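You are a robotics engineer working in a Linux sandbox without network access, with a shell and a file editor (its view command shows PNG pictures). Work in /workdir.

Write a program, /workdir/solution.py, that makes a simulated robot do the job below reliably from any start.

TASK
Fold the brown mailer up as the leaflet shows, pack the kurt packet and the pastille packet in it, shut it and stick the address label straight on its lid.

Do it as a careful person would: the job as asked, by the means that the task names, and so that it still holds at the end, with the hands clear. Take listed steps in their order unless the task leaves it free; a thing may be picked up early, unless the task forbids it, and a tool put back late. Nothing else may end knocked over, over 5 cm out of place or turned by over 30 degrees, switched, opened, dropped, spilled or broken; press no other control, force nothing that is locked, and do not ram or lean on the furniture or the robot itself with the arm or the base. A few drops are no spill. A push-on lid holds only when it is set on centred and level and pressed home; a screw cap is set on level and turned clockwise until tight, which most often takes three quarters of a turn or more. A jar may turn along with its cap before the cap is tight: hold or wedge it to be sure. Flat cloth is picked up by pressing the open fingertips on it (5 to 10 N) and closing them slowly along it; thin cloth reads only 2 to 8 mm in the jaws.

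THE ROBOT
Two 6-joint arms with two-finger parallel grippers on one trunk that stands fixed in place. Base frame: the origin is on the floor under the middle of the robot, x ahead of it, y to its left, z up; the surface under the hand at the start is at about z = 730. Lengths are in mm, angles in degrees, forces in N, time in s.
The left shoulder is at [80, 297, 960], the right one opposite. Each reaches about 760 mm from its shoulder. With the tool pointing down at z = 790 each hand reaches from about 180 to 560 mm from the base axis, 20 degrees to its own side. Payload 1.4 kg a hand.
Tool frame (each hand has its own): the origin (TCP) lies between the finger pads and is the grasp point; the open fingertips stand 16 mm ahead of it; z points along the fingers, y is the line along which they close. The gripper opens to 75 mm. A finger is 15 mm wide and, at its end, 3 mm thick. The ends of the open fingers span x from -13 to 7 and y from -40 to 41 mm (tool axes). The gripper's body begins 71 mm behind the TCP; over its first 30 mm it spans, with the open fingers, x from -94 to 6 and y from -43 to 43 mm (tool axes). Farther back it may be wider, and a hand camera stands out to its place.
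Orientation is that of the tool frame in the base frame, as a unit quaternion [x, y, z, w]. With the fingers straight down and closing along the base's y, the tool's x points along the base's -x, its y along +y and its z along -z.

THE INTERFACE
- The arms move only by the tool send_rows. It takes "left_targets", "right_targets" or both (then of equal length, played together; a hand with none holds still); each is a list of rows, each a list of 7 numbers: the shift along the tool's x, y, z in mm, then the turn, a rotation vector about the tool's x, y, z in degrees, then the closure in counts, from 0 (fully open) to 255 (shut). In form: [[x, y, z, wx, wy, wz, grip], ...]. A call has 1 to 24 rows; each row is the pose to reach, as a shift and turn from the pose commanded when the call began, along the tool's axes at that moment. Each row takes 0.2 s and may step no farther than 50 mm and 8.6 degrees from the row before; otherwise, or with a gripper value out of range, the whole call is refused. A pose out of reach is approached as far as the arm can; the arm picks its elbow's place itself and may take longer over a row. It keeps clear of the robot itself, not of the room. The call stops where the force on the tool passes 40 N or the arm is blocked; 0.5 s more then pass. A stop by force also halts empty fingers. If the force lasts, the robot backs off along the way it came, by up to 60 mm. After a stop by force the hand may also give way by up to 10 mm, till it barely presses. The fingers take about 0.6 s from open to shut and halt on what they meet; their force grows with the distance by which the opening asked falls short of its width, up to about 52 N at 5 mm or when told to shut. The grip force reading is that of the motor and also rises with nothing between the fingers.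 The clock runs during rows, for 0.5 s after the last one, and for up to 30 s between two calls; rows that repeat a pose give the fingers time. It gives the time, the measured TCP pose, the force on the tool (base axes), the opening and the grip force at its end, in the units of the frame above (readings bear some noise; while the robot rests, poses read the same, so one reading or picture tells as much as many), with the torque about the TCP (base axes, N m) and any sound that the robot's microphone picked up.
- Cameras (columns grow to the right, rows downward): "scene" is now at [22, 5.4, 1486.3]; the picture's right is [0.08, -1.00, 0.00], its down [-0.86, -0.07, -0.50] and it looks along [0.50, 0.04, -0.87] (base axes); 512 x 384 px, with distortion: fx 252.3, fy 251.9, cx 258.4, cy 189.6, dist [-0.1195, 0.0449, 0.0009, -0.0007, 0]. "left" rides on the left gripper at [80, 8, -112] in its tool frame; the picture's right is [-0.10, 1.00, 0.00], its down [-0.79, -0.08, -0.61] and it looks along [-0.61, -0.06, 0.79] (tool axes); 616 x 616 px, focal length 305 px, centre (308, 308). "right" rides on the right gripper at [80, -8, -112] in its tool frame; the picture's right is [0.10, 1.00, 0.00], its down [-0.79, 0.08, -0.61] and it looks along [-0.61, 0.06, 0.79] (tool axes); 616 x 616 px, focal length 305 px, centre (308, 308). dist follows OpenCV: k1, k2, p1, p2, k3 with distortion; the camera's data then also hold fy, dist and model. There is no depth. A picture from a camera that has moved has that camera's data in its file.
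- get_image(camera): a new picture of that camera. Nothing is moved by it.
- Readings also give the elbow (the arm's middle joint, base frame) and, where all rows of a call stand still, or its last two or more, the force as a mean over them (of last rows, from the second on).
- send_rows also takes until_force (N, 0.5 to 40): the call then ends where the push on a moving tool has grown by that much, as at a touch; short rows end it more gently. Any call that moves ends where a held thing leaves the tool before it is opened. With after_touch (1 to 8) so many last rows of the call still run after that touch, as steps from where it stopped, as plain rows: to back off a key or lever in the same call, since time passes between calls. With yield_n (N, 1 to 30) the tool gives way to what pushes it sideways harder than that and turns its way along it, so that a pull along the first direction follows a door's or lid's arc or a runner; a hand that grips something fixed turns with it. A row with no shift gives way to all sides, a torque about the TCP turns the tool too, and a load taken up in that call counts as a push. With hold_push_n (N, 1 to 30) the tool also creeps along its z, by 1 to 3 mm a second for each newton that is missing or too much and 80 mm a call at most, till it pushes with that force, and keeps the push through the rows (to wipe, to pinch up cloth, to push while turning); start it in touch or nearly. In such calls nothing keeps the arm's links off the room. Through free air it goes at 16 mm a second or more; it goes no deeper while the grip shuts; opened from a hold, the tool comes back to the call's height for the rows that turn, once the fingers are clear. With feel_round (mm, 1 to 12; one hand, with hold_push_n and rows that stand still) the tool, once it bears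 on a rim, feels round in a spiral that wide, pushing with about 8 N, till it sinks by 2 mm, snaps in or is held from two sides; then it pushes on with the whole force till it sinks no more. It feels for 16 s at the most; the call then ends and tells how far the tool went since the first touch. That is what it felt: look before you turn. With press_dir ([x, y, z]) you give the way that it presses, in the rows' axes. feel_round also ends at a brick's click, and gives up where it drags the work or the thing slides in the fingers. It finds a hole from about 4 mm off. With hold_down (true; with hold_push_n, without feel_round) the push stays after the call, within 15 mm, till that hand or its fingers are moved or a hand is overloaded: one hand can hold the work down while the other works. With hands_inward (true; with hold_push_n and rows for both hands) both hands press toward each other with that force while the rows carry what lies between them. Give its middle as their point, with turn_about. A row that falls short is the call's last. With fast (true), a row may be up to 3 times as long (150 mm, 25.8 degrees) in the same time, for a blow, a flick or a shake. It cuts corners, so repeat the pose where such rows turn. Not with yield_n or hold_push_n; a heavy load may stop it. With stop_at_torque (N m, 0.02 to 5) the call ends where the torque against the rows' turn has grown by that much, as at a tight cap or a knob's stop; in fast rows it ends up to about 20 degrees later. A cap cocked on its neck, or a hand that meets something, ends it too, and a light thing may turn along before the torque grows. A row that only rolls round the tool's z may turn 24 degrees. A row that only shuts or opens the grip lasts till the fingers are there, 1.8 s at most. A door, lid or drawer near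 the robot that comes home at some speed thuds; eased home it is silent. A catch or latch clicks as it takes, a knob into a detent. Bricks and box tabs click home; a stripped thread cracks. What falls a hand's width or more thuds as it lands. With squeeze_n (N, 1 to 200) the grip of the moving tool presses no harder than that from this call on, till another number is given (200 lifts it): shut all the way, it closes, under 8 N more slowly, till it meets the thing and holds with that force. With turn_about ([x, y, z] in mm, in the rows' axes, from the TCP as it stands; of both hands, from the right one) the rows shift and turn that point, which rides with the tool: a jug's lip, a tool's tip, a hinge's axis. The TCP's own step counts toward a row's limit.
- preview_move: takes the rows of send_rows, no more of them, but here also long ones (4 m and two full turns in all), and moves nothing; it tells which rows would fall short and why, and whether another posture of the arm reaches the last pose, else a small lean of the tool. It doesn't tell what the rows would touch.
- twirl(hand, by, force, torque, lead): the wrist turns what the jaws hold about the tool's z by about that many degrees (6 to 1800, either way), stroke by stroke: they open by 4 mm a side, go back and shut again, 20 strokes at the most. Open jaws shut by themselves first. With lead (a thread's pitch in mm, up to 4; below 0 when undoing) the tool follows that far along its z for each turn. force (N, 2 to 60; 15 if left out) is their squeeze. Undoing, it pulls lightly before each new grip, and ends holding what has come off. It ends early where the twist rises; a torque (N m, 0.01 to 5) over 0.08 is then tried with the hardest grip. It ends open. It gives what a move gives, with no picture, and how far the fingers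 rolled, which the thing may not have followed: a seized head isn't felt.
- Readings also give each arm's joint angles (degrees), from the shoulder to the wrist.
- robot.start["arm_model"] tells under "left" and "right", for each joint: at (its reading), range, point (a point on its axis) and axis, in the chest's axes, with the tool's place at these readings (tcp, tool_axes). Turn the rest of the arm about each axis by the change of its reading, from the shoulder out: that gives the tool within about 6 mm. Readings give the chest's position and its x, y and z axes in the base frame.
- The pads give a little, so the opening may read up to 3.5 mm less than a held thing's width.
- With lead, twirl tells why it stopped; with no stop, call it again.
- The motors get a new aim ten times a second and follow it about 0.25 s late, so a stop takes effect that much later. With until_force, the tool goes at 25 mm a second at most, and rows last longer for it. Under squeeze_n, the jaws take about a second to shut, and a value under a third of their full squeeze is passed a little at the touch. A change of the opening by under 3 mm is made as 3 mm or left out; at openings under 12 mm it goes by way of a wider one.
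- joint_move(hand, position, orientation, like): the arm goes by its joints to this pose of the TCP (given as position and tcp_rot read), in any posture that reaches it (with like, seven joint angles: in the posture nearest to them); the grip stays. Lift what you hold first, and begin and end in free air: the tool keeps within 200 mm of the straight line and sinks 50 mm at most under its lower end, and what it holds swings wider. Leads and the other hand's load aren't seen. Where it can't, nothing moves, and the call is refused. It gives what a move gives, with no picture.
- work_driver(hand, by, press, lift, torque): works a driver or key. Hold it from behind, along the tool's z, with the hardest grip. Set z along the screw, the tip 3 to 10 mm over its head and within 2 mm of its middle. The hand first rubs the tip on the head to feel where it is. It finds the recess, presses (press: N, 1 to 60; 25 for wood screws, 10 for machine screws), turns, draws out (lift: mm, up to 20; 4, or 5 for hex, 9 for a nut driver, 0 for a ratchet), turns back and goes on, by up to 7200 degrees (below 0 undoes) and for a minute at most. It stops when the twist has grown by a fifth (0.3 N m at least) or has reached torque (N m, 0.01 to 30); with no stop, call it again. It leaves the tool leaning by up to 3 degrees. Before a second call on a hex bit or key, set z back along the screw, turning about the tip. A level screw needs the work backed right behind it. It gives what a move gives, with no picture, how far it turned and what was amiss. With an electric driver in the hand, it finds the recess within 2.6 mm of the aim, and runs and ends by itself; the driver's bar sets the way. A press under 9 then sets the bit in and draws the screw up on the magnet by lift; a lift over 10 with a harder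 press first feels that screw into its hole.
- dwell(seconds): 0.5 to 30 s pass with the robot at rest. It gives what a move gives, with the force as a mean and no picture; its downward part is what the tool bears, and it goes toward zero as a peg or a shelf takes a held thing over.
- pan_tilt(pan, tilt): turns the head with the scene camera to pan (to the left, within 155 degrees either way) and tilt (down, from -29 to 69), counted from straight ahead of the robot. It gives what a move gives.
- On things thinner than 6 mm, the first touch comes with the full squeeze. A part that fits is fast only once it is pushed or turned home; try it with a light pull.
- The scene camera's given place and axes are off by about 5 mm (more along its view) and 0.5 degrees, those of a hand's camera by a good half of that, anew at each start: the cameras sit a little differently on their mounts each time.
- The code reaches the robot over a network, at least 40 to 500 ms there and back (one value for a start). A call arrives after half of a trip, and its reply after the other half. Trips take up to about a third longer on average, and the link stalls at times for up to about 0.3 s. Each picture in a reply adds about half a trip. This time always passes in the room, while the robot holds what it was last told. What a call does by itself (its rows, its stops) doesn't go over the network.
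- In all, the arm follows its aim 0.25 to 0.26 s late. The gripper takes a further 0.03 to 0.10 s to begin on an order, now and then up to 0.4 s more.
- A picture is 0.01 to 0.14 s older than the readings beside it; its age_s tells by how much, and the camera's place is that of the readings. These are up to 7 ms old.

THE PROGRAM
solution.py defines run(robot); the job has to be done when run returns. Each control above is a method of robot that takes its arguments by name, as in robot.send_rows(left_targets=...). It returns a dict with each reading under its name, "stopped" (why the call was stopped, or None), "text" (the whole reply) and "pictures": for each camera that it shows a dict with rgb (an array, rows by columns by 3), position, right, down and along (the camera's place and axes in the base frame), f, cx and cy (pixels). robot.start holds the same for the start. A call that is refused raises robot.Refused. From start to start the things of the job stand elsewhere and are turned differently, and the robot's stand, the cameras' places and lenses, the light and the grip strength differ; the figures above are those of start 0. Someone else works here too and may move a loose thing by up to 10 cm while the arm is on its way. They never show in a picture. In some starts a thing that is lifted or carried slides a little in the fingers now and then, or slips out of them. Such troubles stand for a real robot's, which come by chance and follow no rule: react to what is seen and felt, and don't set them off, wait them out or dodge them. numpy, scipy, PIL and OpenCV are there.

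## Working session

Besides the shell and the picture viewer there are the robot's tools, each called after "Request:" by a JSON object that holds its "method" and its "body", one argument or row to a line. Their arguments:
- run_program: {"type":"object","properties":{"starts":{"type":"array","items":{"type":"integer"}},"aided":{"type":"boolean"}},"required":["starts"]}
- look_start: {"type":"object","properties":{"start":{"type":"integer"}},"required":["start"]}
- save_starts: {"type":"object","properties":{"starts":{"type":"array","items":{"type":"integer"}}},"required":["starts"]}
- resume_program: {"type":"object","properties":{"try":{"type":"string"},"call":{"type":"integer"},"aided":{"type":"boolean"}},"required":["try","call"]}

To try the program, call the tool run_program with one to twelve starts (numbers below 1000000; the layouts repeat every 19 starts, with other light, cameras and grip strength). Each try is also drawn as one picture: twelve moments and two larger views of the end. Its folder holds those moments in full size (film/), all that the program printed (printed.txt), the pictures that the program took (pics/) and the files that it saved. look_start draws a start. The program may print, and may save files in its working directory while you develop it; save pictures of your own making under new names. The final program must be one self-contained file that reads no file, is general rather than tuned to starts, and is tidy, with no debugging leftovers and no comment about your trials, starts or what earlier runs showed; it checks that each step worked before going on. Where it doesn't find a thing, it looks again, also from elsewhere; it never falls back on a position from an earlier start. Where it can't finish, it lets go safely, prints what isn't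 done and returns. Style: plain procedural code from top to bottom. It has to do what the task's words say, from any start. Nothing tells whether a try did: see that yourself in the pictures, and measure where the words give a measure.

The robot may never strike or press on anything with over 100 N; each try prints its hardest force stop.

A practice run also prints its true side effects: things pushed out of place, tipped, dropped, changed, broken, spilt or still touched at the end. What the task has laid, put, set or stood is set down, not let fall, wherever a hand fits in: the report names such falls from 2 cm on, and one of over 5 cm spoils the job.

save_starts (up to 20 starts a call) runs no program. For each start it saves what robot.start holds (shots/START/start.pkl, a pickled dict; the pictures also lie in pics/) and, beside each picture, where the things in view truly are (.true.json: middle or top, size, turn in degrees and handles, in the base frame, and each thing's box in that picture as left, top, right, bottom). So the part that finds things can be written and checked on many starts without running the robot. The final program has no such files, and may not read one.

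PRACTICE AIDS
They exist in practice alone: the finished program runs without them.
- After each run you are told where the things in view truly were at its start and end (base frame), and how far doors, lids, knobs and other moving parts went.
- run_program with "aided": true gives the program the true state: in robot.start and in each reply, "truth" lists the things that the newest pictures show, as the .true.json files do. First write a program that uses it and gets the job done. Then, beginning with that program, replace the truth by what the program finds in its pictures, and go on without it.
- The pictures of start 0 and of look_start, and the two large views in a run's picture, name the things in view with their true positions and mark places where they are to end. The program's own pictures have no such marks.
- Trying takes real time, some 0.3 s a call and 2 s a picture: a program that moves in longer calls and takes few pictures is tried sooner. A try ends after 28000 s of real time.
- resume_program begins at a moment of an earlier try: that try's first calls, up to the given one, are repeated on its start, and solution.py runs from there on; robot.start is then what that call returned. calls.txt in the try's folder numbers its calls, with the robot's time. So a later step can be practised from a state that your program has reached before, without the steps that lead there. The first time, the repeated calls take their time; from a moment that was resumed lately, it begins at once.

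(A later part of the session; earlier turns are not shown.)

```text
start 422: the program ran to its end; ended at 753 s after 382 calls; force stops 0; side effects: none; picture: runs/081_start422/film.png
truly, at the start (base frame, mm): brown mailer middle [339.0, 92.0, 731.0], turned -81.0 degrees; kurt packet middle [417.0, 338.0, 740.0], turned -174.0 degrees; brown mailer inside top [343.0, 93.0, 733.0], turned -81.0 degrees; pastille packet middle [569.0, 345.0, 739.0], turned -27.0 degrees; address label middle [384.0, -403.0, 805.0], turned -77.0 degrees; brown mailer right front ear middle [265.0, -44.0, 731.0], turned to -0.0 degrees (shut 90.0, open 0.0); brown mailer right outer wall middle [359.0, -36.0, 731.0], turned to 0.0 degrees (shut 90.0, open 0.0); brown mailer front wall middle [245.0, 78.0, 731.0], turned to 0.0 degrees (shut 90.0, open 0.0); brown mailer right wall top middle [365.0, -70.0, 731.0], turned to 0.0 degrees (shut 90.0, open 0.0); brown mailer right inner wall middle [370.0, -104.0, 731.0], turned to 0.0 degrees (shut 90.0, open 0.0); brown mailer right back ear middle [451.0, -15.0, 731.0], turned to 0.0 degrees (shut 90.0, open 0.0); brown mailer back wall middle [433.0, 107.0, 731.0], turned to -0.0 degrees (shut 90.0, open 0.0); brown mailer left front ear middle [227.0, 200.0, 731.0], turned to -0.0 degrees (shut 90.0, open 0.0); brown mailer left outer wall middle [319.0, 221.0, 731.0], turned to 0.0 degrees (shut 90.0, open 0.0); brown mailer left wall top middle [313.0, 255.0, 731.0], turned to 0.0 degrees (shut 90.0, open 0.0); brown mailer right lid wing middle [545.0, 13.0, 731.0], turned to 0.0 degrees (shut 90.0, open 0.0)
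truly, at the end (base frame, mm): address label middle [465.0, 45.0, 794.0], turned -90.0 degrees; label feeder middle [416.0, -395.0, 767.0], turned -77.0 degrees
truly, parts that move: brown mailer right front ear turns from 90 (shut) to 0 (open) degrees: -0 at the start, -1.1 to 90.9 on the way, 89.6 at the end; brown mailer right outer wall turns from 90 (shut) to 0 (open) degrees: 0 at the start, -0.1 to 90.4 on the way, 89.6 at the end; brown mailer front wall turns from 90 (shut) to 0 (open) degrees: 0 at the start, 0 to 92.7 on the way, 89.4 at the end; brown mailer right wall top turns from 90 (shut) to 0 (open) degrees: 0 at the start, 0 to 93.7 on the way, 92.7 at the end; brown mailer right inner wall turns from 90 (shut) to 0 (open) degrees: 0 at the start, 0 to 105.2 on the way, 86.6 at the end; brown mailer right back ear turns from 90 (shut) to 0 (open) degrees: 0 at the start, 0 to 92.5 on the way, 89.6 at the end; brown mailer back wall turns from 90 (shut) to 0 (open) degrees: -0 at the start, -0.1 to 91.2 on the way, 90.7 at the end; brown mailer left front ear turns from 90 (shut) to 0 (open) degrees: -0 at the start, -1.1 to 90 on the way, 89.6 at the end
157 s, done: laying the blank ready
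215 s, done: raising the front wall
248 s, done: raising the back wall
268 s, done: turning the mailer
316 s, done: folding the right ears and side
332 s, done: sliding the mailer over
380 s, done: folding the left ears and side
443 s, done: locking the left side
499 s, done: locking the right side
559 s, done: packing
589 s, done: folding the wings
669 s, done: folding the tuck and shutting the lid
749 s, done: sticking the label on
753 s, done: the last check
The mailer is folded, packed, shut and labelled.

start 423: the program ran to its end; ended at 742 s after 378 calls; force stops 0; side effects: none; picture: runs/081_start423/film.png
truly, at the start (base frame, mm): brown mailer middle [429.0, 91.0, 731.0], turned -55.0 degrees; kurt packet middle [376.0, 366.0, 740.0], turned 24.0 degrees; brown mailer inside top [432.0, 94.0, 733.0], turned -55.0 degrees; pastille packet middle [571.0, 498.0, 739.0], turned 169.0 degrees; address label middle [495.0, -280.0, 805.0], turned -128.0 degrees; brown mailer left back ear middle [435.0, 247.0, 731.0], turned to 0.0 degrees (shut 90.0, open 0.0); brown mailer left wall top middle [334.0, 226.0, 731.0], turned to 0.0 degrees (shut 90.0, open 0.0); brown mailer left inner wall middle [314.0, 254.0, 731.0], turned to 0.0 degrees (shut 90.0, open 0.0); brown mailer left outer wall middle [354.0, 198.0, 731.0], turned to 0.0 degrees (shut 90.0, open 0.0); brown mailer front wall middle [351.0, 36.0, 731.0], turned to 0.0 degrees (shut 90.0, open 0.0); brown mailer left lid wing middle [521.0, 291.0, 731.0], turned to 0.0 degrees (shut 90.0, open 0.0); brown mailer right front ear middle [423.0, -64.0, 731.0], turned to -0.0 degrees (shut 90.0, open 0.0); brown mailer left front ear middle [280.0, 138.0, 731.0],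 turned to -0.0 degrees (shut 90.0, open 0.0); brown mailer back wall middle [507.0, 146.0, 731.0], turned to -0.0 degrees (shut 90.0, open 0.0); brown mailer lid middle [584.0, 200.0, 731.0], turned to -0.0 degrees (shut 90.0, open 0.0); brown mailer right outer wall middle [503.0, -15.0, 731.0], turned to 0.0 degrees (shut 90.0, open 0.0)
truly, at the end (base frame, mm): address label middle [467.0, 42.0, 794.0], turned -93.0 degrees
truly, parts that move: brown mailer left back ear turns from 90 (shut) to 0 (open) degrees: 0 at the start, 0 to 90 on the way, 89.6 at the end; brown mailer left wall top turns from 90 (shut) to 0 (open) degrees: 0 at the start, -0.2 to 94.8 on the way, 91.7 at the end; brown mailer left inner wall turns from 90 (shut) to 0 (open) degrees: 0 at the start, -0.1 to 112.3 on the way, 87.6 at the end; brown mailer left outer wall turns from 90 (shut) to 0 (open) degrees: 0 at the start, -1.2 to 90.4 on the way, 89.6 at the end; brown mailer front wall turns from 90 (shut) to 0 (open) degrees: 0 at the start, 0 to 94.3 on the way, 89.3 at the end; brown mailer left lid wing turns from 90 (shut) to 0 (open) degrees: 0 at the start, -0.1 to 92.9 on the way, 89 at the end; brown mailer right front ear turns from 90 (shut) to 0 (open) degrees: -0 at the start, -0.1 to 90 on the way, 89.6 at the end; brown mailer left front ear turns from 90 (shut) to 0 (open) degrees: -0 at the start, -0.1 to 90 on the way, 89.6 at the end
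110 s, done: laying the blank ready
167 s, done: raising the front wall
199 s, done: raising the back wall
219 s, done: turning the mailer
298 s, done: folding the right ears and side
313 s, done: sliding the mailer over
362 s, done: folding the left ears and side
422 s, done: locking the left side
478 s, done: locking the right side
536 s, done: packing
566 s, done: folding the wings
659 s, done: folding the tuck and shutting the lid
739 s, done: sticking the label on
742 s, done: the last check
The mailer is folded, packed, shut and labelled.
```

```bash
cd /workdir && cat runs/081_start421/printed.txt && cat runs/081_start421/calls.txt | cut -c1-200 && ls runs/081_start421/pics runs/081_start421/film
```

```text
Gave up: the mailer is not where or as it should be. Not done: laying the blank ready, raising the front wall, raising the back wall, turning the mailer, folding the right ears and side, sliding the mailer over, folding the left ears and side, locking the left side, locking the right side, packing, folding the wings, folding the tuck and shutting the lid, sticking the label on, the last check.
1 2.4 s send_rows
2 2.5 s get_image
3 5.6 s send_rows
4 5.6 s get_image
5 5.7 s get_image
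6 7.9 s send_rows
7 8.0 s get_image
8 8.1 s get_image
9 10.1 s send_rows
10 10.2 s get_image
11 10.2 s get_image
12 13.1 s send_rows
13 13.2 s get_image
14 13.3 s get_image
15 15.1 s send_rows
16 15.2 s get_image
17 15.2 s get_image
18 17.1 s send_rows
19 17.1 s get_image
20 17.2 s get_image
21 19.3 s send_rows
22 19.3 s get_image
23 19.4 s get_image
24 22.3 s send_rows
25 22.3 s get_image
26 42.2 s send_rows
27 42.2 s get_image
28 46.4 s send_rows
29 49.6 s send_rows
30 52.6 s send_rows
31 52.7 s get_image
32 58.0 s send_rows
33 63.4 s send_rows
34 64.5 s send_rows
35 65.5 s send_rows
36 65.5 s get_image
37 65.6 s get_image
38 65.7 s get_image
39 68.4 s send_rows
40 71.2 s send_rows
41 71.3 s get_image
42 74.2 s send_rows
runs/081_start421/film:
00_0s.png
01_2s.png
02_8s.png
03_19s.png
04_22s.png
05_42s.png
06_50s.png
07_58s.png
08_63s.png
09_71s.png
10_71s.png
11_74s.png

runs/081_start421/pics:
000_left.json
000_left.png
000_right.json
000_right.png
000_scene.json
000_scene.png
002_scene.json
002_scene.png
004_left.json
004_left.png
005_right.json
005_right.png
008_left.json
008_left.png
009_right.json
009_right.png
011_left.json
011_left.png
012_right.json
012_right.png
015_left.json
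015_left.png
016_right.json
016_right.png
018_left.json
018_left.png
019_right.json
019_right.png
021_left.json
021_left.png
022_right.json
022_right.png
025_left.json
025_left.png
026_right.json
026_right.png
028_scene.json
028_scene.png
031_left.json
031_left.png
036_left.json
036_left.png
043_scene.json
043_scene.png
044_left.json
044_left.png
045_right.json
045_right.png
049_scene.json
049_scene.png
```

View /workdir/runs/081_start421/film.png

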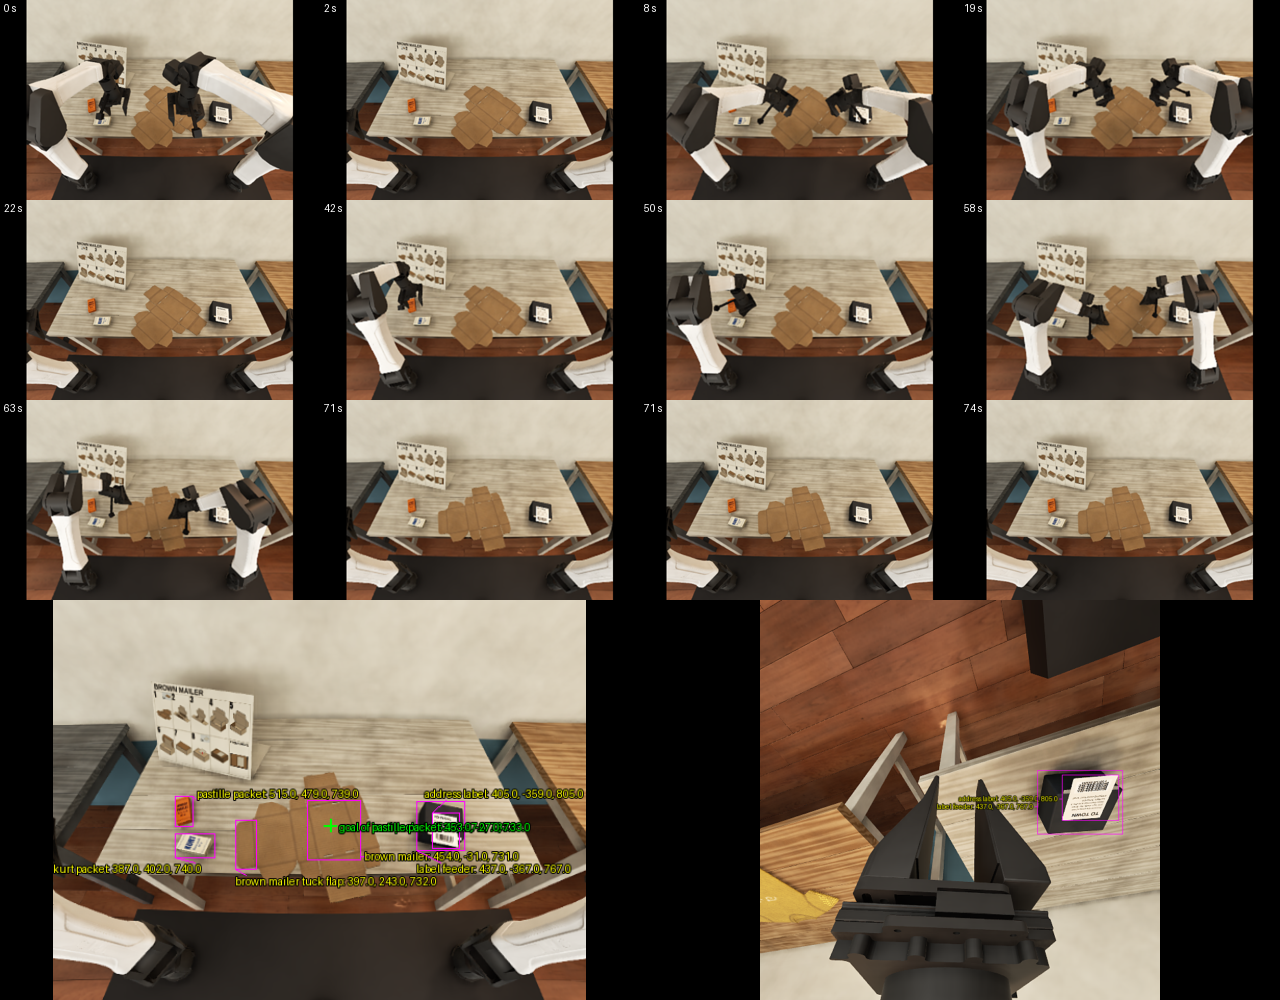

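```bash
cd /workdir && cat src/f_drag.py src/j_run.py
```

```text
# ---------------------------------------------------------------- making room and bringing the blank into place

def look(*guesses, holding=False, **spread):
    """Brings the mailer's state up to date. Each guess holds angles that may have come about; spread widens its place."""
    free = [name for guess in guesses for name in guess]
    free += [name for name, low in (('front', 4), ('back', 4), ('lid', 20)) if low < S.box[name] < 80]
    spread = {'x': 6, 'y': 6, 'yaw': 3, **{name: 2 if name == 'front' else 6 for name in free if name not in PLACE}, **spread}
    guesses = [{**S.box, **guess} for guess in guesses or [{}]]
    move({h: stay(h, hold=1) for h in SIDE})
    views = [take_view(name) for name in ('scene', 'left', 'right')]
    S.box, share = fit_mailer(views, guesses, spread)
    if holding and share < 0.3:
        S.box = guesses[0]
    elif share < 0.55 and not holding:
        recover()
        views = [overview()]
        S.box, share = fit_mailer(views, guesses, spread)
        for found in filter(None, (find_mailer(views[0], guess) for guess in guesses)):
            box, better = fit_mailer(views, [found], spread)
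            if better > share + 0.15:
                S.box, share = box, better
        if share < 0.35:
            raise GiveUp('the mailer is not where or as it should be')


def slanted(out, outward, backward=15.0):
    """A tool that closes along the level direction out and leans that way, and toward the robot, as does its camera."""
    ahead = np.cross(out, UP) * np.sign(out[1])
    return turn(np.cross(UP, out) * outward) @ turn(np.cross(ahead, UP) * backward) @ tool(-UP, np.cross(UP, ahead))


def touching(p, R):
    """Where the middle of the shut fingertips is when their lowest corner rests at the height of p."""
    return p - UP * min(R[2] @ (x, y, 17) for x in (-9, 7) for y in (-3, 3)) + UP * (R[2] @ TIP)


def own_side(h):
    return vec(0, SIDE[h], 0)


def pressing_tool(h, p):
    """A tool for pressing on p that leans to its own side, where it grips best, and as far back as the reach needs."""
    ahead = p[0] - shoulder(h)[0]
    return slanted(own_side(h), np.interp(SIDE[h] * p[1], (200, 330), (40, 20)), np.interp(ahead, (220, 330, 420, 540), (0, 15, 15, 35)))


def drag(tracks, load, over=TABLE + 110):
    """Presses shut fingertips on the first point of each track and draws what is under them along it."""
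    fly({h: route(h, P[0] + 22 * UP, pressing_tool(h, P[0]), opening=0, over=over) for h, P in tracks.items()})
    ways = {}
    for h, P in tracks.items():
        first, last = pressing_tool(h, P[0]), pressing_tool(h, P[-1])
        ways[h] = pin(P[0], first, load)
        P = np.array([touching(p, pressing_tool(h, p)) for p in P])
        ways[h] += [way(p, pressing_tool(h, p), load * (0.4 * (p - before) / max(4, np.linalg.norm(p - before)) - UP), step=50, swing=9)
                    for before, p in zip(P, P[1:])]
        ways[h] += [way(P[-1], last, ways[h][-1].force, hold=1), way(P[-1], last, -load / 3 * UP),
                    way(P[-1], last), way(P[-1] + 15 * UP, last), way(P[-1] + 95 * UP, last, step=45, hold=2)]
    move(ways)


def move(ways, **options):
    if not go(ways, **options):
        raise Stopped('an arm met something')


def holds(h, thickness):
    return thickness * 0.75 - 1.6 < width(h) < thickness + 6


def check_grip(h, thickness):
    if not holds(h, thickness):
        raise Stopped('the %s hand missed its grip' % h)


def recover(first=None):
    """Lets go of the mailer and takes both hands up into free air; one goes first if it is named or if they hinder each other."""
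    def away(h):
        now = stay(h)
        back = now.p - 50 * now.R[:, 2] * (now.p[2] < TABLE + 200)
        above = back + max(0, TABLE + 130 - back[2]) * UP + 25 * own_side(h)
        return [way(now.p, now.R, opening=max(20, S.arm[h].opening, width(h) + 8), hold=2)] + [
            way(drawn_in(h, p, now.R, S.arm[h].point), now.R, step=22) for p in (back, above)]

    if first:
        go({first: away(first)}, squeeze_n=200)
    if not go({h: away(h) for h in SIDE if h != first}, squeeze_n=200):
        for h in ('left', 'right', 'left'):
            go({h: away(h)})
    anchor()


def eased(length, step):
    """Shares of a way, row by row, that begin and end gently."""
    n = max(2, int(np.ceil(length / step)) + 1)
    return np.interp(np.arange(n + 1), [0, 1, n - 1, n], [0, 0.5, n - 1.5, n - 1]) / (n - 1) if n > 2 else vec(0, 0.5, 1)


def outline(box, extra=()):
    """Points round the mailer in its own axes, with extra ones for the hands."""
    P = placed({**box, 'x': 0, 'y': 0, 'yaw': 0}, EDGE_PANEL[::5], EDGE_POINT[::5])[:, :2]
    return np.vstack([P, *extra])


def laid(P, places):
    """These points of the mailer in the room, for each place (x, y, yaw)."""
    x, y, yaw = np.moveaxis(np.asarray(places, float)[..., None], -2, 0)
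    return np.stack([x + P[:, 0] * cos(yaw) - P[:, 1] * sin(yaw), y + P[:, 0] * sin(yaw) + P[:, 1] * cos(yaw)], -1)


def crowding(P, places):
    return (np.maximum(0, 25 - on_map(S.clear, laid(P, places)).min(-1)) / 5) ** 2


def best_place(P, wish, slack):
    """The place nearest to the wish at which these points of the mailer are clear of the feeder and the leaflet."""
    places = np.array(np.meshgrid(*[np.linspace(-2.5, 2.5, n) * s + w for n, s, w in zip((11, 21, 5), slack, wish)])).reshape(3, -1).T
    places = places[places[:, 0] > S.front + 105]
    return places[(crowding(P, places) + (((places - wish) / (np.array(slack) + 1e-6)) ** 2).sum(1)).argmin()]


def best_path(P, start, goal, share=1.0, held=False):
    """Places from start to goal, bowed out so that the mailer touches nothing; unless it is held, it may turn either way."""
    t, middle, paths, costs = np.linspace(0, share, 25)[:, None], P.mean(0)[None], [], []
    a, b = laid(middle, start), laid(middle, goal)
    short = wrap(goal[2] - start[2])
    for swing in (short, short - 360 * np.sign(short))[:1 if held else 2]:
        yaw = start[2] + swing * t
        for bow in (np.mgrid[-10:11:10, -20:61:20] if held else np.mgrid[-100:101:20, -100:101:20]).reshape(2, -1).T:
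            line = a + (b - a) * t + bow * np.sin(np.pi * t)
            path = np.hstack([line - laid(middle, np.hstack([0 * line, yaw]))[:, 0], yaw])
            paths.append(path)
            costs.append(crowding(P, path).max() + crowding(P, path).mean() + (bow ** 2).sum() / 3000 + abs(swing) / 15
                         + (max(0, S.front + 80 - line[:, 0].min()) / 10) ** 2)
    return paths[np.argmin(costs)]


def best_stroke(path):
    """Tracks for two fingertips on the blank that take it as far along the path as the arms allow."""
    spots = np.array([(x, y) for x in range(-180, 181, 20) for y in range(-80, 261, 20)
                      if abs(x) < 50 or abs(y) < 30 or (abs(x) < 110 and abs(y) < 90)], float)
    for n in range(len(path), 2, -1):
        P = laid(spots, path[:n])
        length = np.linalg.norm(np.diff(P, axis=0), axis=2).sum(0)
        spare = {h: np.minimum.reduce([590 - r, r - 260, 2 * (P[..., 0] - max(S.front + 20, 250)), 0 * r + 4 * (190 - length)]).min(0)
                 for h in SIDE for r in [np.linalg.norm(P - shoulder(h)[:2], axis=2)]}
        apart = P[::3, :, None] - P[::3, None]
        span = np.linalg.norm(apart[0], axis=2)
        score = np.minimum.reduce([np.minimum(spare['left'][:, None], spare['right']) / 2, span - 200,
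                                   np.minimum(apart[..., 1].min(0), P[-1, :, None, 1] - P[-1, :, 1]) - 130])
        for k in np.argsort(-score, axis=None)[:12]:
            if score.flat[k] < 0:
                break
            tracks = {h: np.insert(P[:, i], 2, TABLE + CARD, axis=1) for h, i in zip(SIDE, np.unravel_index(k, score.shape))}
            if all(room_for_both({h: (T[i], pressing_tool(h, T[i])) for h, T in tracks.items()}) > 0 for i in (0, n // 2, n - 1)):
                t = eased(max(np.linalg.norm(np.diff(T, axis=0), axis=1).sum() for T in tracks.values()), 22) * (n - 1)
                tracks = {h: np.column_stack([np.interp(t, np.arange(n), c) for c in T.T]) for h, T in tracks.items()}
                return tracks, path[round(0.75 * (n - 1))]
    raise GiveUp('the mailer lies out of reach')


def room_for_both(poses):
    bodies = {h: balls(h, joints_for(h, p, R), 0) for h, (p, R) in poses.items()}
    return min(room(h, p, R, others=bodies[OTHER[h]]) for h, (p, R) in poses.items())


def place_of(box):
    return vec(*(box[n] for n in PLACE))


def is_at(goal, leeway=1.0):
    miss = place_of(S.box) - goal
    return np.hypot(*miss[:2]) < 15 * leeway and abs(wrap(miss[2])) < 5 * leeway


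def drag_blank(goal):
    for _ in range(12):
        if is_at(goal):
            return
        beyond = vec(0, 0, np.clip(wrap(goal[2] - S.box['yaw']), -3, 3))
        tracks, reached = best_stroke(best_path(outline(S.box), place_of(S.box), goal + beyond, 1.15))
        try:
            drag(tracks, 6)
        except Stopped:
            recover()
        S.box.update(zip(PLACE, reached))
        look(x=20, y=20, yaw=10)
    if not is_at(goal, 2):
        raise GiveUp('the blank would not slide into place')


def plan_places():
    """Where the mailer is to lie for its front and back, and for the rest; and the points that it sweeps on its way."""
    flat = outline(S.box)
    walled = outline({**S.box, 'front': 75, 'back': 75})
    S.first_place = best_place(outline(S.box, [(x, -215) for x in (-10, 50, 110)]), (410, -15, -4), (20, 50, 6))
    hand = np.array([(250, -140), (250, -80), (300, -80), (325, -30), (330, 10), (325, 50)])
    S.place_for = {'right': best_place(np.vstack([walled, hand]), (436, 50, -90), (8, 60, 0)),
                   'left': best_place(np.minimum(np.vstack([walled, hand]), (200, 400)), (436, -35, -90), (8, 50, 0))}
    S.place_for['ears'] = best_place(np.vstack([walled, np.minimum(hand, (262, 400)), (250, 110)]),
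                                     np.minimum(S.place_for['right'], (460, 100, 0)), (8, 30, 0))
    paths = [(flat, best_path(flat, place_of(S.box), S.first_place)), (walled, [S.place_for['right']]),
             (walled, best_path(walled, S.first_place, S.place_for['ears'], held=True))]
    hands = [laid(np.array([(-30, 350), (30, 350)]), S.first_place), laid(np.array([(-275, -30), (-275, 30)]), S.place_for['left'])]
    return np.vstack([laid(P, path).reshape(-1, 2) for P, path in paths] + hands)


def parking_spot(name, swept, must=False):
    """The nearest free spot to the left to which the packet can be pushed in a straight line, and how bad that spot is."""
    start, other = S.things[name].top[:2], S.things[PACKETS[1 - PACKETS.index(name)]].top[:2]
    spots = np.vstack([start, np.mgrid[220:560:10, 200:560:10].reshape(2, -1).T])
    lines = start + np.linspace(0.15, 1, 12)[:, None, None] * (spots - start)
    blank = laid(outline(S.box), place_of(S.box))
    reach, length = (np.linalg.norm(spots - p, axis=1) for p in (shoulder('left')[:2], start))
    on = (spots - start) / (length[:, None] + 1e-6)
    behind = start - 77 * on
    lacks = [80 - cKDTree(swept).query(spots)[0], 65 - on_map(S.bare, spots), 125 - np.linalg.norm(spots - other, axis=1),
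             (reach - 490) * (length > 0), (95 - np.linalg.norm(lines - other, axis=2).min(0)) / 2,
             (55 - cKDTree(blank).query(lines)[0].min(0)) / 2, 50 - on_map(S.clear, lines).min(0),
             np.minimum(350 - spots[:, 0], 530 - spots[:, 1]) * (length > 0), (270 - reach) * (length > 0),
             np.minimum(205 + 45 * on[:, 0].clip(0) - behind[:, 0], 470 - behind[:, 1]) * (length > 0), (45 - length) * must]
    cost = np.sum(np.maximum(0, lacks) ** 2, 0) / 10 + length / 10 + 25 * (length > 0)
    return spots[cost.argmin()], cost.min()


def seek(name, h):
    """Looks for a thing with a hand's camera where it was last seen, else with the head, turned ever farther toward it."""
    for attempt in range(4):
        last = S.things.get(name)
        aim = vec(430, 330 * SIDE[h], TABLE) if last is None else last.top
        hover(h, aim + (15 * attempt, -10 * attempt * SIDE[h], 0), 140 + 30 * attempt)
        found = find_thing(take_view(h), name, near=None if last is None else last.top)
        if found:
            S.things[name] = found
            return found
        fly({h: rest(h)})
        if attempt:
            heard(S.robot.pan_tilt(pan=(attempt - 1) * 15 * SIDE[h], tilt=58))
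        S.things[name] = find_thing(take_view('scene'), name) or last
    raise GiveUp('the %s was not found' % name)


def hover(h, p, height):
    """Brings a hand's camera to see p a little short of the fingertips."""
    away = (p - shoulder(h))[:2]
    heading, reach = np.degrees(np.arctan2(away[1], away[0])), np.linalg.norm(away)

    def placing(angle, distance):
        return np.r_[shoulder(h)[:2] + distance * vec(cos(heading), sin(heading)), p[2] + height - 40], lean(heading + 180, angle)

    def cost(choice):
        tip, R = placing(*choice)
        _, down, ahead = apply(inverse(pose(tip - R @ TIP, R) @ S.mount[h]), p)
        q = joints_for(h, tip, R)
        spare = min(4 * (joint_margin(q) - 3), 4 * (q[2] - 55), gap_to_stand(h, balls(h, q, 75)) - 25)
        return abs(np.degrees(np.arctan2(down, ahead)) + 24) + abs(choice[0]) / 4 + ahead / 30 + max(0, -spare)

    tip, R = placing(*min(((angle, distance) for angle in range(-30, 31, 5) for distance in reach + np.arange(-240, 101, 20)), key=cost))
    fly({h: route(h, tip, R, opening=75, over=TABLE + 110) + [way(tip, R, hold=2)]})


def park_packets(swept):
    """Slides the packets out of the mailer's way and into good reach."""
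    for _ in range(6):
        spots = {name: parking_spot(name, swept) for name in PACKETS}
        moves = [name for name in PACKETS if np.linalg.norm(spots[name][0] - S.things[name].top[:2]) > 30]
        if not moves:
            return
        name = min(moves, key=lambda name: spots[name][1])
        seek(name, 'left')
        shove(name, parking_spot(name, swept)[0])


def shove(name, spot):
    """Pushes a packet to this spot with the tips of the half-open fingers."""
    packet = S.things[name]
    if np.linalg.norm(spot - packet.top[:2]) < 10:
        return
    on = unit(np.r_[spot - packet.top[:2], 0])
    start = np.r_[packet.top[:2], TABLE + 6] - (abs(on @ rz(packet.yaw)) @ (28, 53, 0) + 24) * on
    end = np.r_[spot, TABLE + 6] - 38 * on

    def pusher(p, side, angle):
        R = turn(unit(np.cross(p - shoulder('left'), UP)) * angle) @ tool(-UP, side * np.cross(on, UP))
        return touching(p, R) + 23 * abs(R[2, 1]) * UP, R

    def cost(p, side, angle):
        tip, R = pusher(p, side, angle)
        return abs(angle) + 3 * sum(max(0, 12 - room('left', above, R, 44)) + max(0, 18 - margin_of('left', way(above, R)))
                                    for above in (tip, tip + 70 * UP))

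    def best_angle(p, side):
        return min(range(-20, 61, 5), key=lambda angle: cost(p, side, angle))

    side = min((1, -1), key=lambda side: sum(cost(p, side, best_angle(p, side)) for p in (start, end)))
    angles = [best_angle(p, side) for p in (start, end)]
    track = [pusher(start + (end - start) * t, side, np.interp(t, (0, 1), angles)) for t in eased(np.linalg.norm(end - start), 18)]
    (p, R), (last, turned) = track[0], track[-1]
    try:
        fly({'left': route('left', p + 45 * UP, R, opening=44, over=TABLE + 110)})
        move({'left': [way(p + 15 * UP, R), way(p, R, step=8)] + [way(*pose_there, step=45) for pose_there in track[1:] + track[-1:]]
              + [way(last - 15 * on, turned), way(last - 15 * on + 60 * UP, turned)]})
    except Stopped:
        recover()
    packet.top = np.r_[spot, packet.top[2]]
    seek(name, 'left')


def get_ready():
    calibrate_from_afar()
    S.things = {name: find_thing(S.overview, name) for name in LOOKS}
    for name in LOOKS:
        if S.things[name] is None:
            seek(name, 'left' if name in PACKETS else 'right')
    survey(S.overview)
    swept = plan_places()
    park_packets(swept)
    calibrate_from_near()
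    drag_blank(S.first_place)


# ---------------------------------------------------------------- the job

def attempt(step, outcomes, least, tries=3, **spread):
    """Does a step till a look shows that no angle is less than its least; outcomes holds the angles that it may leave."""
    for _ in range(tries):
        before = {name: S.box[name] for name in outcomes[0]}
        try:
            step()
        except Stopped:
            recover()
        look(*outcomes, before, **spread)
        if all(S.box[name] >= angle for name, angle in least.items()):
            return True
    return False


def insist(done, trouble):
    if not done:
        raise GiveUp(trouble)


def front_wall_up():
    for least in (52, 62, 68):
        lift_lid_end(least)
        if attempt(raise_front, [{'front': 68}], {'front': 55}, 1 + (least == 68), front=6, lid=3):
            return
    raise GiveUp('the front wall stays down')


def back_wall_up():
    insist(attempt(stand_lid_up, [{'back': 38, 'lid': 5}], {'back': 26}, tuck=2), 'the lid stays down')
    insist(attempt(raise_back, [{'back': 47, 'lid': 2}], {'back': 39}, tuck=2) or S.box['back'] > 33, 'the back wall stays down')


def ears_and_side_up(h):
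    ears, outer = [h + ' front ear', h + ' back ear'], h + ' outer'
    outcomes = [{**dict(zip(ears, angles)), 'front': 52, 'back': 34} for angles in ((87, 87), (87, 0), (0, 87))]
    insist(attempt(lambda: fold_ears(h), outcomes, dict.fromkeys(ears, 74), 5) or min(S.box[ear] for ear in ears) > 60, 'an ear stays out')
    S.box.update(dict.fromkeys(ears, 87))
    if h == 'right' and abs(S.place_for['ears'][1] - S.place_for[h][1]) > 10:
        bring_to('left', S.place_for[h])
    insist(attempt(lambda: raise_side(h), [{outer: 39, 'front': 68, 'back': 39}], {outer: 24}, x=8, y=8), 'a side wall stays down')


def lock(h, step):
    """Rolls a side wall over, by one try after another, till it stands by itself; then presses its tabs home."""
    names = [h + ' outer', h + ' top', h + ' inner', 'front', 'back']
    rolled, sprung = (90, 85, 93, 87, 89), (50, 33, 70, 68, 42) if h == 'left' else (50, 33, 70, 87, 89)
    stands = False
    for _ in range(8):
        before, again = [S.box[name] for name in names], stands
        try:
            seat_tabs(h) if again else step()
        except Stopped:
            recover(h)
        look(*(dict(zip(names, angles)) for angles in (rolled, sprung, before)), x=8, y=8, yaw=4)
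        stands = S.box[h + ' outer'] > 80
        if stands and again:
            S.box.update(zip(names, rolled))
            return
    raise GiveUp('a side wall would not lock')


def wings_in():
    square_up(PACKING_PLACE)
    names = ['left wing', 'right wing', 'lid', 'tuck']
    outcomes = [dict(zip(names, angles)) for angles in ((87, 87, 43, 1), (55, 55, 10, 0))]
    insist(attempt(lambda: (fold_wings(), draw_lid_down()), outcomes, dict(zip(names, (70, 70, 28))), x=8, y=8, yaw=4),
           'the wings are not between the walls')
    S.box.update(dict.fromkeys(names[:2], 87))


def lid_shut():
    inside, outside, spread = {'lid': 76, 'tuck': 100}, {'lid': 64, 'tuck': 52}, {'x': 8, 'y': 8, 'yaw': 4}
    for _ in range(16):
        square_up(SHUTTING_PLACE)
        lid, tuck = S.box['lid'], S.box['tuck']
        if lid > 82 or lid + tuck > 152:
            if attempt(press_home, [{'lid': 90, 'tuck': 89}, outside], {'lid': 84}, 1, **spread):
                S.box.update(lid=90, tuck=89)
                return
        elif lid < 30:
            wings_in()
        elif tuck < (25 if lid > 57 else 12):
            attempt(bend_tuck, [{'lid': 43, 'tuck': 22}], {}, 1, **spread)
        elif lid > 57:
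            attempt(lift_lid, [{'lid': 42, 'tuck': tuck}], {}, 1, **spread)
        elif tuck < 40:
            attempt(curl_tuck, [{'lid': 46, 'tuck': 49}, {'lid': 62, 'tuck': tuck}], {}, 1, **spread)
        else:
            attempt(tuck_in, [inside, outside], {}, 1, **spread)
    raise GiveUp('the lid would not shut')


def label_on():
    for _ in range(4):
        if 'label' in S.handled:
            fly({h: ready(h) for h in SIDE})
            look(x=8, y=8)
            if label_shows():
                press_label()
                return
        square_up(PACKING_PLACE)
        grip = take_label()
        look(holding=True)
        S.handled.add('label')
        lay_label(grip)
    raise GiveUp('the label could not be taken')


def hands_clear():
    fly({h: rest(h) for h in SIDE})
    insist(label_shows(), 'the label is not on the lid')


STAGES = (('laying the blank ready', get_ready),
          ('raising the front wall', front_wall_up),
          ('raising the back wall', back_wall_up),
          ('turning the mailer', carry_round),
          ('folding the right ears and side', lambda: ears_and_side_up('right')),
          ('sliding the mailer over', lambda: bring_to('right', S.place_for['left'])),
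          ('folding the left ears and side', lambda: ears_and_side_up('left')),
          ('locking the left side', lambda: lock('left', lock_left_side)),
          ('locking the right side', lambda: lock('right', lock_right_side)),
          ('packing', pack_both),
          ('folding the wings', wings_in),
          ('folding the tuck and shutting the lid', lid_shut),
          ('sticking the label on', label_on),
          ('the last check', hands_clear))


def do(stage):
    """Begins a stage anew where the robot stopped in it."""
    for _ in range(3):
        try:
            stage()
            return anchor()
        except Stopped:
            recover()
    raise GiveUp('an arm keeps meeting something')


def run(robot):
    begin(robot)
    for k, (name, stage) in enumerate(STAGES):
        try:
            do(stage)
        except (GiveUp, robot.Refused, ValueError) as trouble:
            print('Gave up: %s. Not done: %s.' % (trouble, ', '.join(undone for undone, _ in STAGES[k:])))
            recover()
            return
        print('%.0f s, done: %s' % (S.last['time_s'], name))
    print('The mailer is folded, packed, shut and labelled.')
```

```bash
cd /workdir && cat src/c_see.py
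```

```text
# ---------------------------------------------------------------- pictures

def given_pose(picture):
    U, _, V = np.linalg.svd(np.column_stack([picture[k] for k in ('right', 'down', 'along')]))
    return pose(picture['position'], U @ V)


def camera_pose(view, err=None):
    err = S.err[view.name] if err is None else err
    if view.name == 'scene':
        return view.given @ nudge(err)
    return tool_pose(view.name, view.q[view.name], err) @ S.mount[view.name] @ nudge(err[12:])


def pivot_of(view):
    """The point about which this camera's errors turn it."""
    return (view.given if view.name == 'scene' else tool_pose(view.name, view.q[view.name]))[:3, 3]


def pixels(view, camera, P):
    """Where points of the room show in the picture."""
    D = (P - camera[:3, 3]) @ camera[:3, :3]
    depth = np.maximum(D[..., 2], 5)
    x, y = D[..., 0] / depth, D[..., 1] / depth
    if view.dist is not None:
        k1, k2, p1, p2, _ = view.dist
        r2 = np.minimum(x * x + y * y, 2)
        grow = 1 + k1 * r2 + k2 * r2 * r2
        x, y = x * grow + 2 * p1 * x * y + p2 * (r2 + 2 * x * x), y * grow + p1 * (r2 + 2 * y * y) + 2 * p2 * x * y
    return np.stack([x, y], -1) * view.focal + view.centre


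def sample(image, uv):
    return map_coordinates(image, [uv[..., 1], uv[..., 0]], order=1, mode='constant', cval=np.nan)


def make_view(name, picture, q, openings):
    rgb = picture['rgb']
    soft = cv2.GaussianBlur(rgb.astype(np.float32), (0, 0), 0.5 if name == 'scene' else 0.8) + 4
    view = SimpleNamespace(name=name, rgb=rgb, q=q, given=given_pose(picture), dist=picture.get('dist'),
                           focal=vec(picture['f'], picture.get('fy', picture['f'])),
                           centre=vec(picture['cx'], picture['cy']) - 0.5,
                           red=np.log(soft[..., 0] / soft[..., 2]), light=np.log(soft.mean(2)))
    hidden, camera = np.zeros(rgb.shape[:2], np.uint8), camera_pose(view)
    for h in SIDE:
        B = balls(h, q[h], openings[h])[:10 if h == name else None]
        if name == 'scene':
            B = np.vstack([B, np.linspace(B[-4], B[-5], 9), np.linspace(B[-4], np.r_[shoulder(h), 50], 9)])
        depth = (B[:, :3] - camera[:3, 3]) @ camera[:3, 2]
        for uv, r, d in zip(pixels(view, camera, B[:, :3]), B[:, 3], depth):
            if d > r:
                cv2.circle(hidden, tuple(np.rint(uv).astype(int).tolist()), int(view.focal[0] * r / d) + 1, 1, -1)
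    view.hidden = hidden > 0
    return view


def take_view(name):
    picture, q = S.robot.get_image(camera=name)['pictures'][name], {h: true_joints(h) for h in SIDE}
    if name in SIDE:
        q[name] += plain_joints(name, given_pose(picture) @ inverse(S.mount[name])) - joints(name)
    return make_view(name, picture, q, {h: width(h) for h in SIDE})


def silhouette(view, camera, box, shrink=1):
    mask = np.zeros([n // shrink for n in view.red.shape], np.uint8)
    for T, slab in zip(frames(box).values(), SLABS):
        uv = (pixels(view, camera, apply(T, slab)) + 0.5) / shrink - 0.5
        for face in np.rint(uv.clip(-4000, 4000) * 16).astype(np.int32):
            cv2.fillPoly(mask, [face], 1, shift=4)
    return mask


def brownness(view):
    """The redness, made up for the way that bright things look paler."""
    return view.red / np.interp(np.exp(view.light), (75, 190), (1, 0.62))


def sort_pixels(view, camera, box):
    """Marks each pixel as card (1), not card (-1) or unknown (0), by the colours round the mailer's likely place."""
    grow = 25 if view.name == 'scene' else 91
    inside = silhouette(view, camera, box)
    near = cv2.dilate(inside, np.ones((grow, grow), np.uint8)).astype(bool) & ~view.hidden
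    view.kind, view.shrink = np.zeros(view.red.shape, np.float32), 1 if view.name == 'scene' else 4
    if near.any():
        near &= view.light > np.percentile(view.light[near], 90) - 1.8
    if min((near & (inside == k)).sum() for k in (0, 1)) > 200:
        red = brownness(view)
        low, high = np.percentile(red[near & (inside == 0)], 20), np.percentile(red[near & (inside == 1)], 65)
        for _ in range(4):
            card = red > (low + high) / 2
            low, high = (np.median(np.r_[red[near & part], low]) for part in (~card, card))
        if high - low > 0.2:
            dark = view.light < np.median(view.light[near & card]) - np.where(card, 1.6, 0.4)
            view.kind[:] = np.where(card, 1, -1) * ~(view.hidden | dark | (red > high + 0.55))
    view.coarse = cv2.resize(view.kind, [n // view.shrink for n in view.kind.shape[::-1]], interpolation=cv2.INTER_AREA)


def find_edges(view, camera, box, reach):
    """Pairs points of the mailer's outline with edges between card and not card, within reach pixels."""
    panel, P = np.tile(EDGE_PANEL, 2), np.vstack([EDGE_POINT, EDGE_POINT + CARD * UP])
    world = placed(box, panel, P)
    uv = pixels(view, camera, world)
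    tangent = pixels(view, camera, placed(box, panel, P + np.tile(EDGE_WAY, (2, 1)))) - uv
    normal = tangent[:, ::-1] * [1, -1] / (np.linalg.norm(tangent, axis=1)[:, None] + 1e-9)
    mask = silhouette(view, camera, box).astype(np.float32)
    inside = np.nan_to_num(sample(mask, uv - 2.5 * normal) - sample(mask, uv + 2.5 * normal))
    normal *= np.sign(inside)[:, None]
    outermost = ((uv - np.roll(uv, len(EDGE_PANEL), 0)) * normal).sum(1) >= 0
    keep = (abs(inside) > 0.9) & outermost & (sample(mask, uv + 5 * normal) < 0.1) & ((world - camera[:3, 3]) @ camera[:3, 2] > 30)
    panel, P, uv, normal = panel[keep], P[keep], uv[keep], normal[keep]
    steps = np.arange(-reach - 3, reach + 3.1, 0.5)
    line = uv[:, None] + steps[None, :, None] * normal[:, None]
    red, kind = sample(view.red, line), np.nan_to_num(sample(view.kind, line))
    fall = np.nan_to_num(red[:, 4:-8] - red[:, 8:-4])
    usable = (kind[:, :-12] > 0.5) & (kind[:, 12:] < -0.5)
    best, i = (fall * usable * (1 - 0.3 * abs(steps[6:-6]) / reach)).argmax(1), np.arange(len(uv))
    found = usable[i, best] & (fall[i, best] > 0.1) & (best > 0) & (best < fall.shape[1] - 1)
    best = best.clip(1, fall.shape[1] - 2)
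    a, b, c = (fall[i, best + k] for k in (-1, 0, 1))
    offset = steps[best + 6] + (0.25 * (a - c) / np.minimum(a - 2 * b + c, -1e-6)).clip(-0.5, 0.5)
    return SimpleNamespace(view=view, panel=panel[found], P=P[found], normal=normal[found],
                           uv=(uv + normal * offset[:, None])[found], expected=panel[(kind != 0).all(1) | found])


def misses(edges, camera, box):
    return ((pixels(edges.view, camera, placed(box, edges.panel, edges.P)) - edges.uv) * edges.normal).sum(1)


def coverage(views, cameras, box):
    """Pixels of card within the mailer's outline, less those that aren't card."""
    return sum(v.coarse[silhouette(v, c, box, v.shrink) > 0].sum() for v, c in zip(views, cameras))


def fit_from(views, start, spread):
    """The state near this one that suits the pictures best, the share of its outline that is seen, and its coverage."""
    cameras, pivots, names, box = [camera_pose(v) for v in views], [pivot_of(v) for v in views], list(spread), start

    def merit(trial):
        return coverage(views, cameras, trial) - 6 * sum(((trial[n] - start[n]) / spread[n]) ** 2 for n in names)

    for scale in (2.0, 1.0, 0.4):
        for n in names:
            if spread[n] * scale > 1.5:
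                box = max(({**box, n: box[n] + d} for d in np.linspace(-1, 1, 9) * spread[n] * scale), key=merit)
    x, prior = (np.r_[[state[n] for n in names], np.zeros(6 * len(views))] for state in (box, start))
    slack = np.r_[[2 * spread[n] for n in names], np.repeat([(0.003, 0.05) if v.name == 'scene' else (0.15, 0.9) for v in views], 3)]

    def state(x):
        nudges = x[len(names):].reshape(-1, 6)
        return {**start, **dict(zip(names, x))}, [nudge(d, p) @ c for d, p, c in zip(nudges, pivots, cameras)]

    def residuals(x):
        trial, eyes = state(x)
        return np.concatenate([misses(e, c, trial) for e, c in zip(found, eyes)] + [(x - prior) / slack])

    for reach in (9, 5, 3):
        box, eyes = state(x)
        found = [find_edges(v, c, box, min(reach, 5) if v.name == 'scene' else reach) for v, c in zip(views, eyes)]
        x = robust_fit(residuals, x, (reach / 3, reach / 4), plain=len(x))
    x[:len(names)] = prior[:len(names)] + np.clip(x - prior, -1.5 * slack, 1.5 * slack)[:len(names)]
    box, eyes = state(x)
    share = (abs(residuals(x)[:-len(x)]) < 2).sum() / max(30, sum(len(e.expected) for e in found))
    return box, share, coverage(views, eyes, box)


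def fit_mailer(views, guesses, spread):
    """The best fit to the pictures from any of these states; spread tells how far each free value may be off."""
    for view in views:
        sort_pixels(view, camera_pose(view), guesses[0])
    fits = [fit_from(views, guess, spread) for guess in guesses]
    return max(fits, key=lambda fit: fit[2] * (1 + fit[1] / 4))[:2]
```

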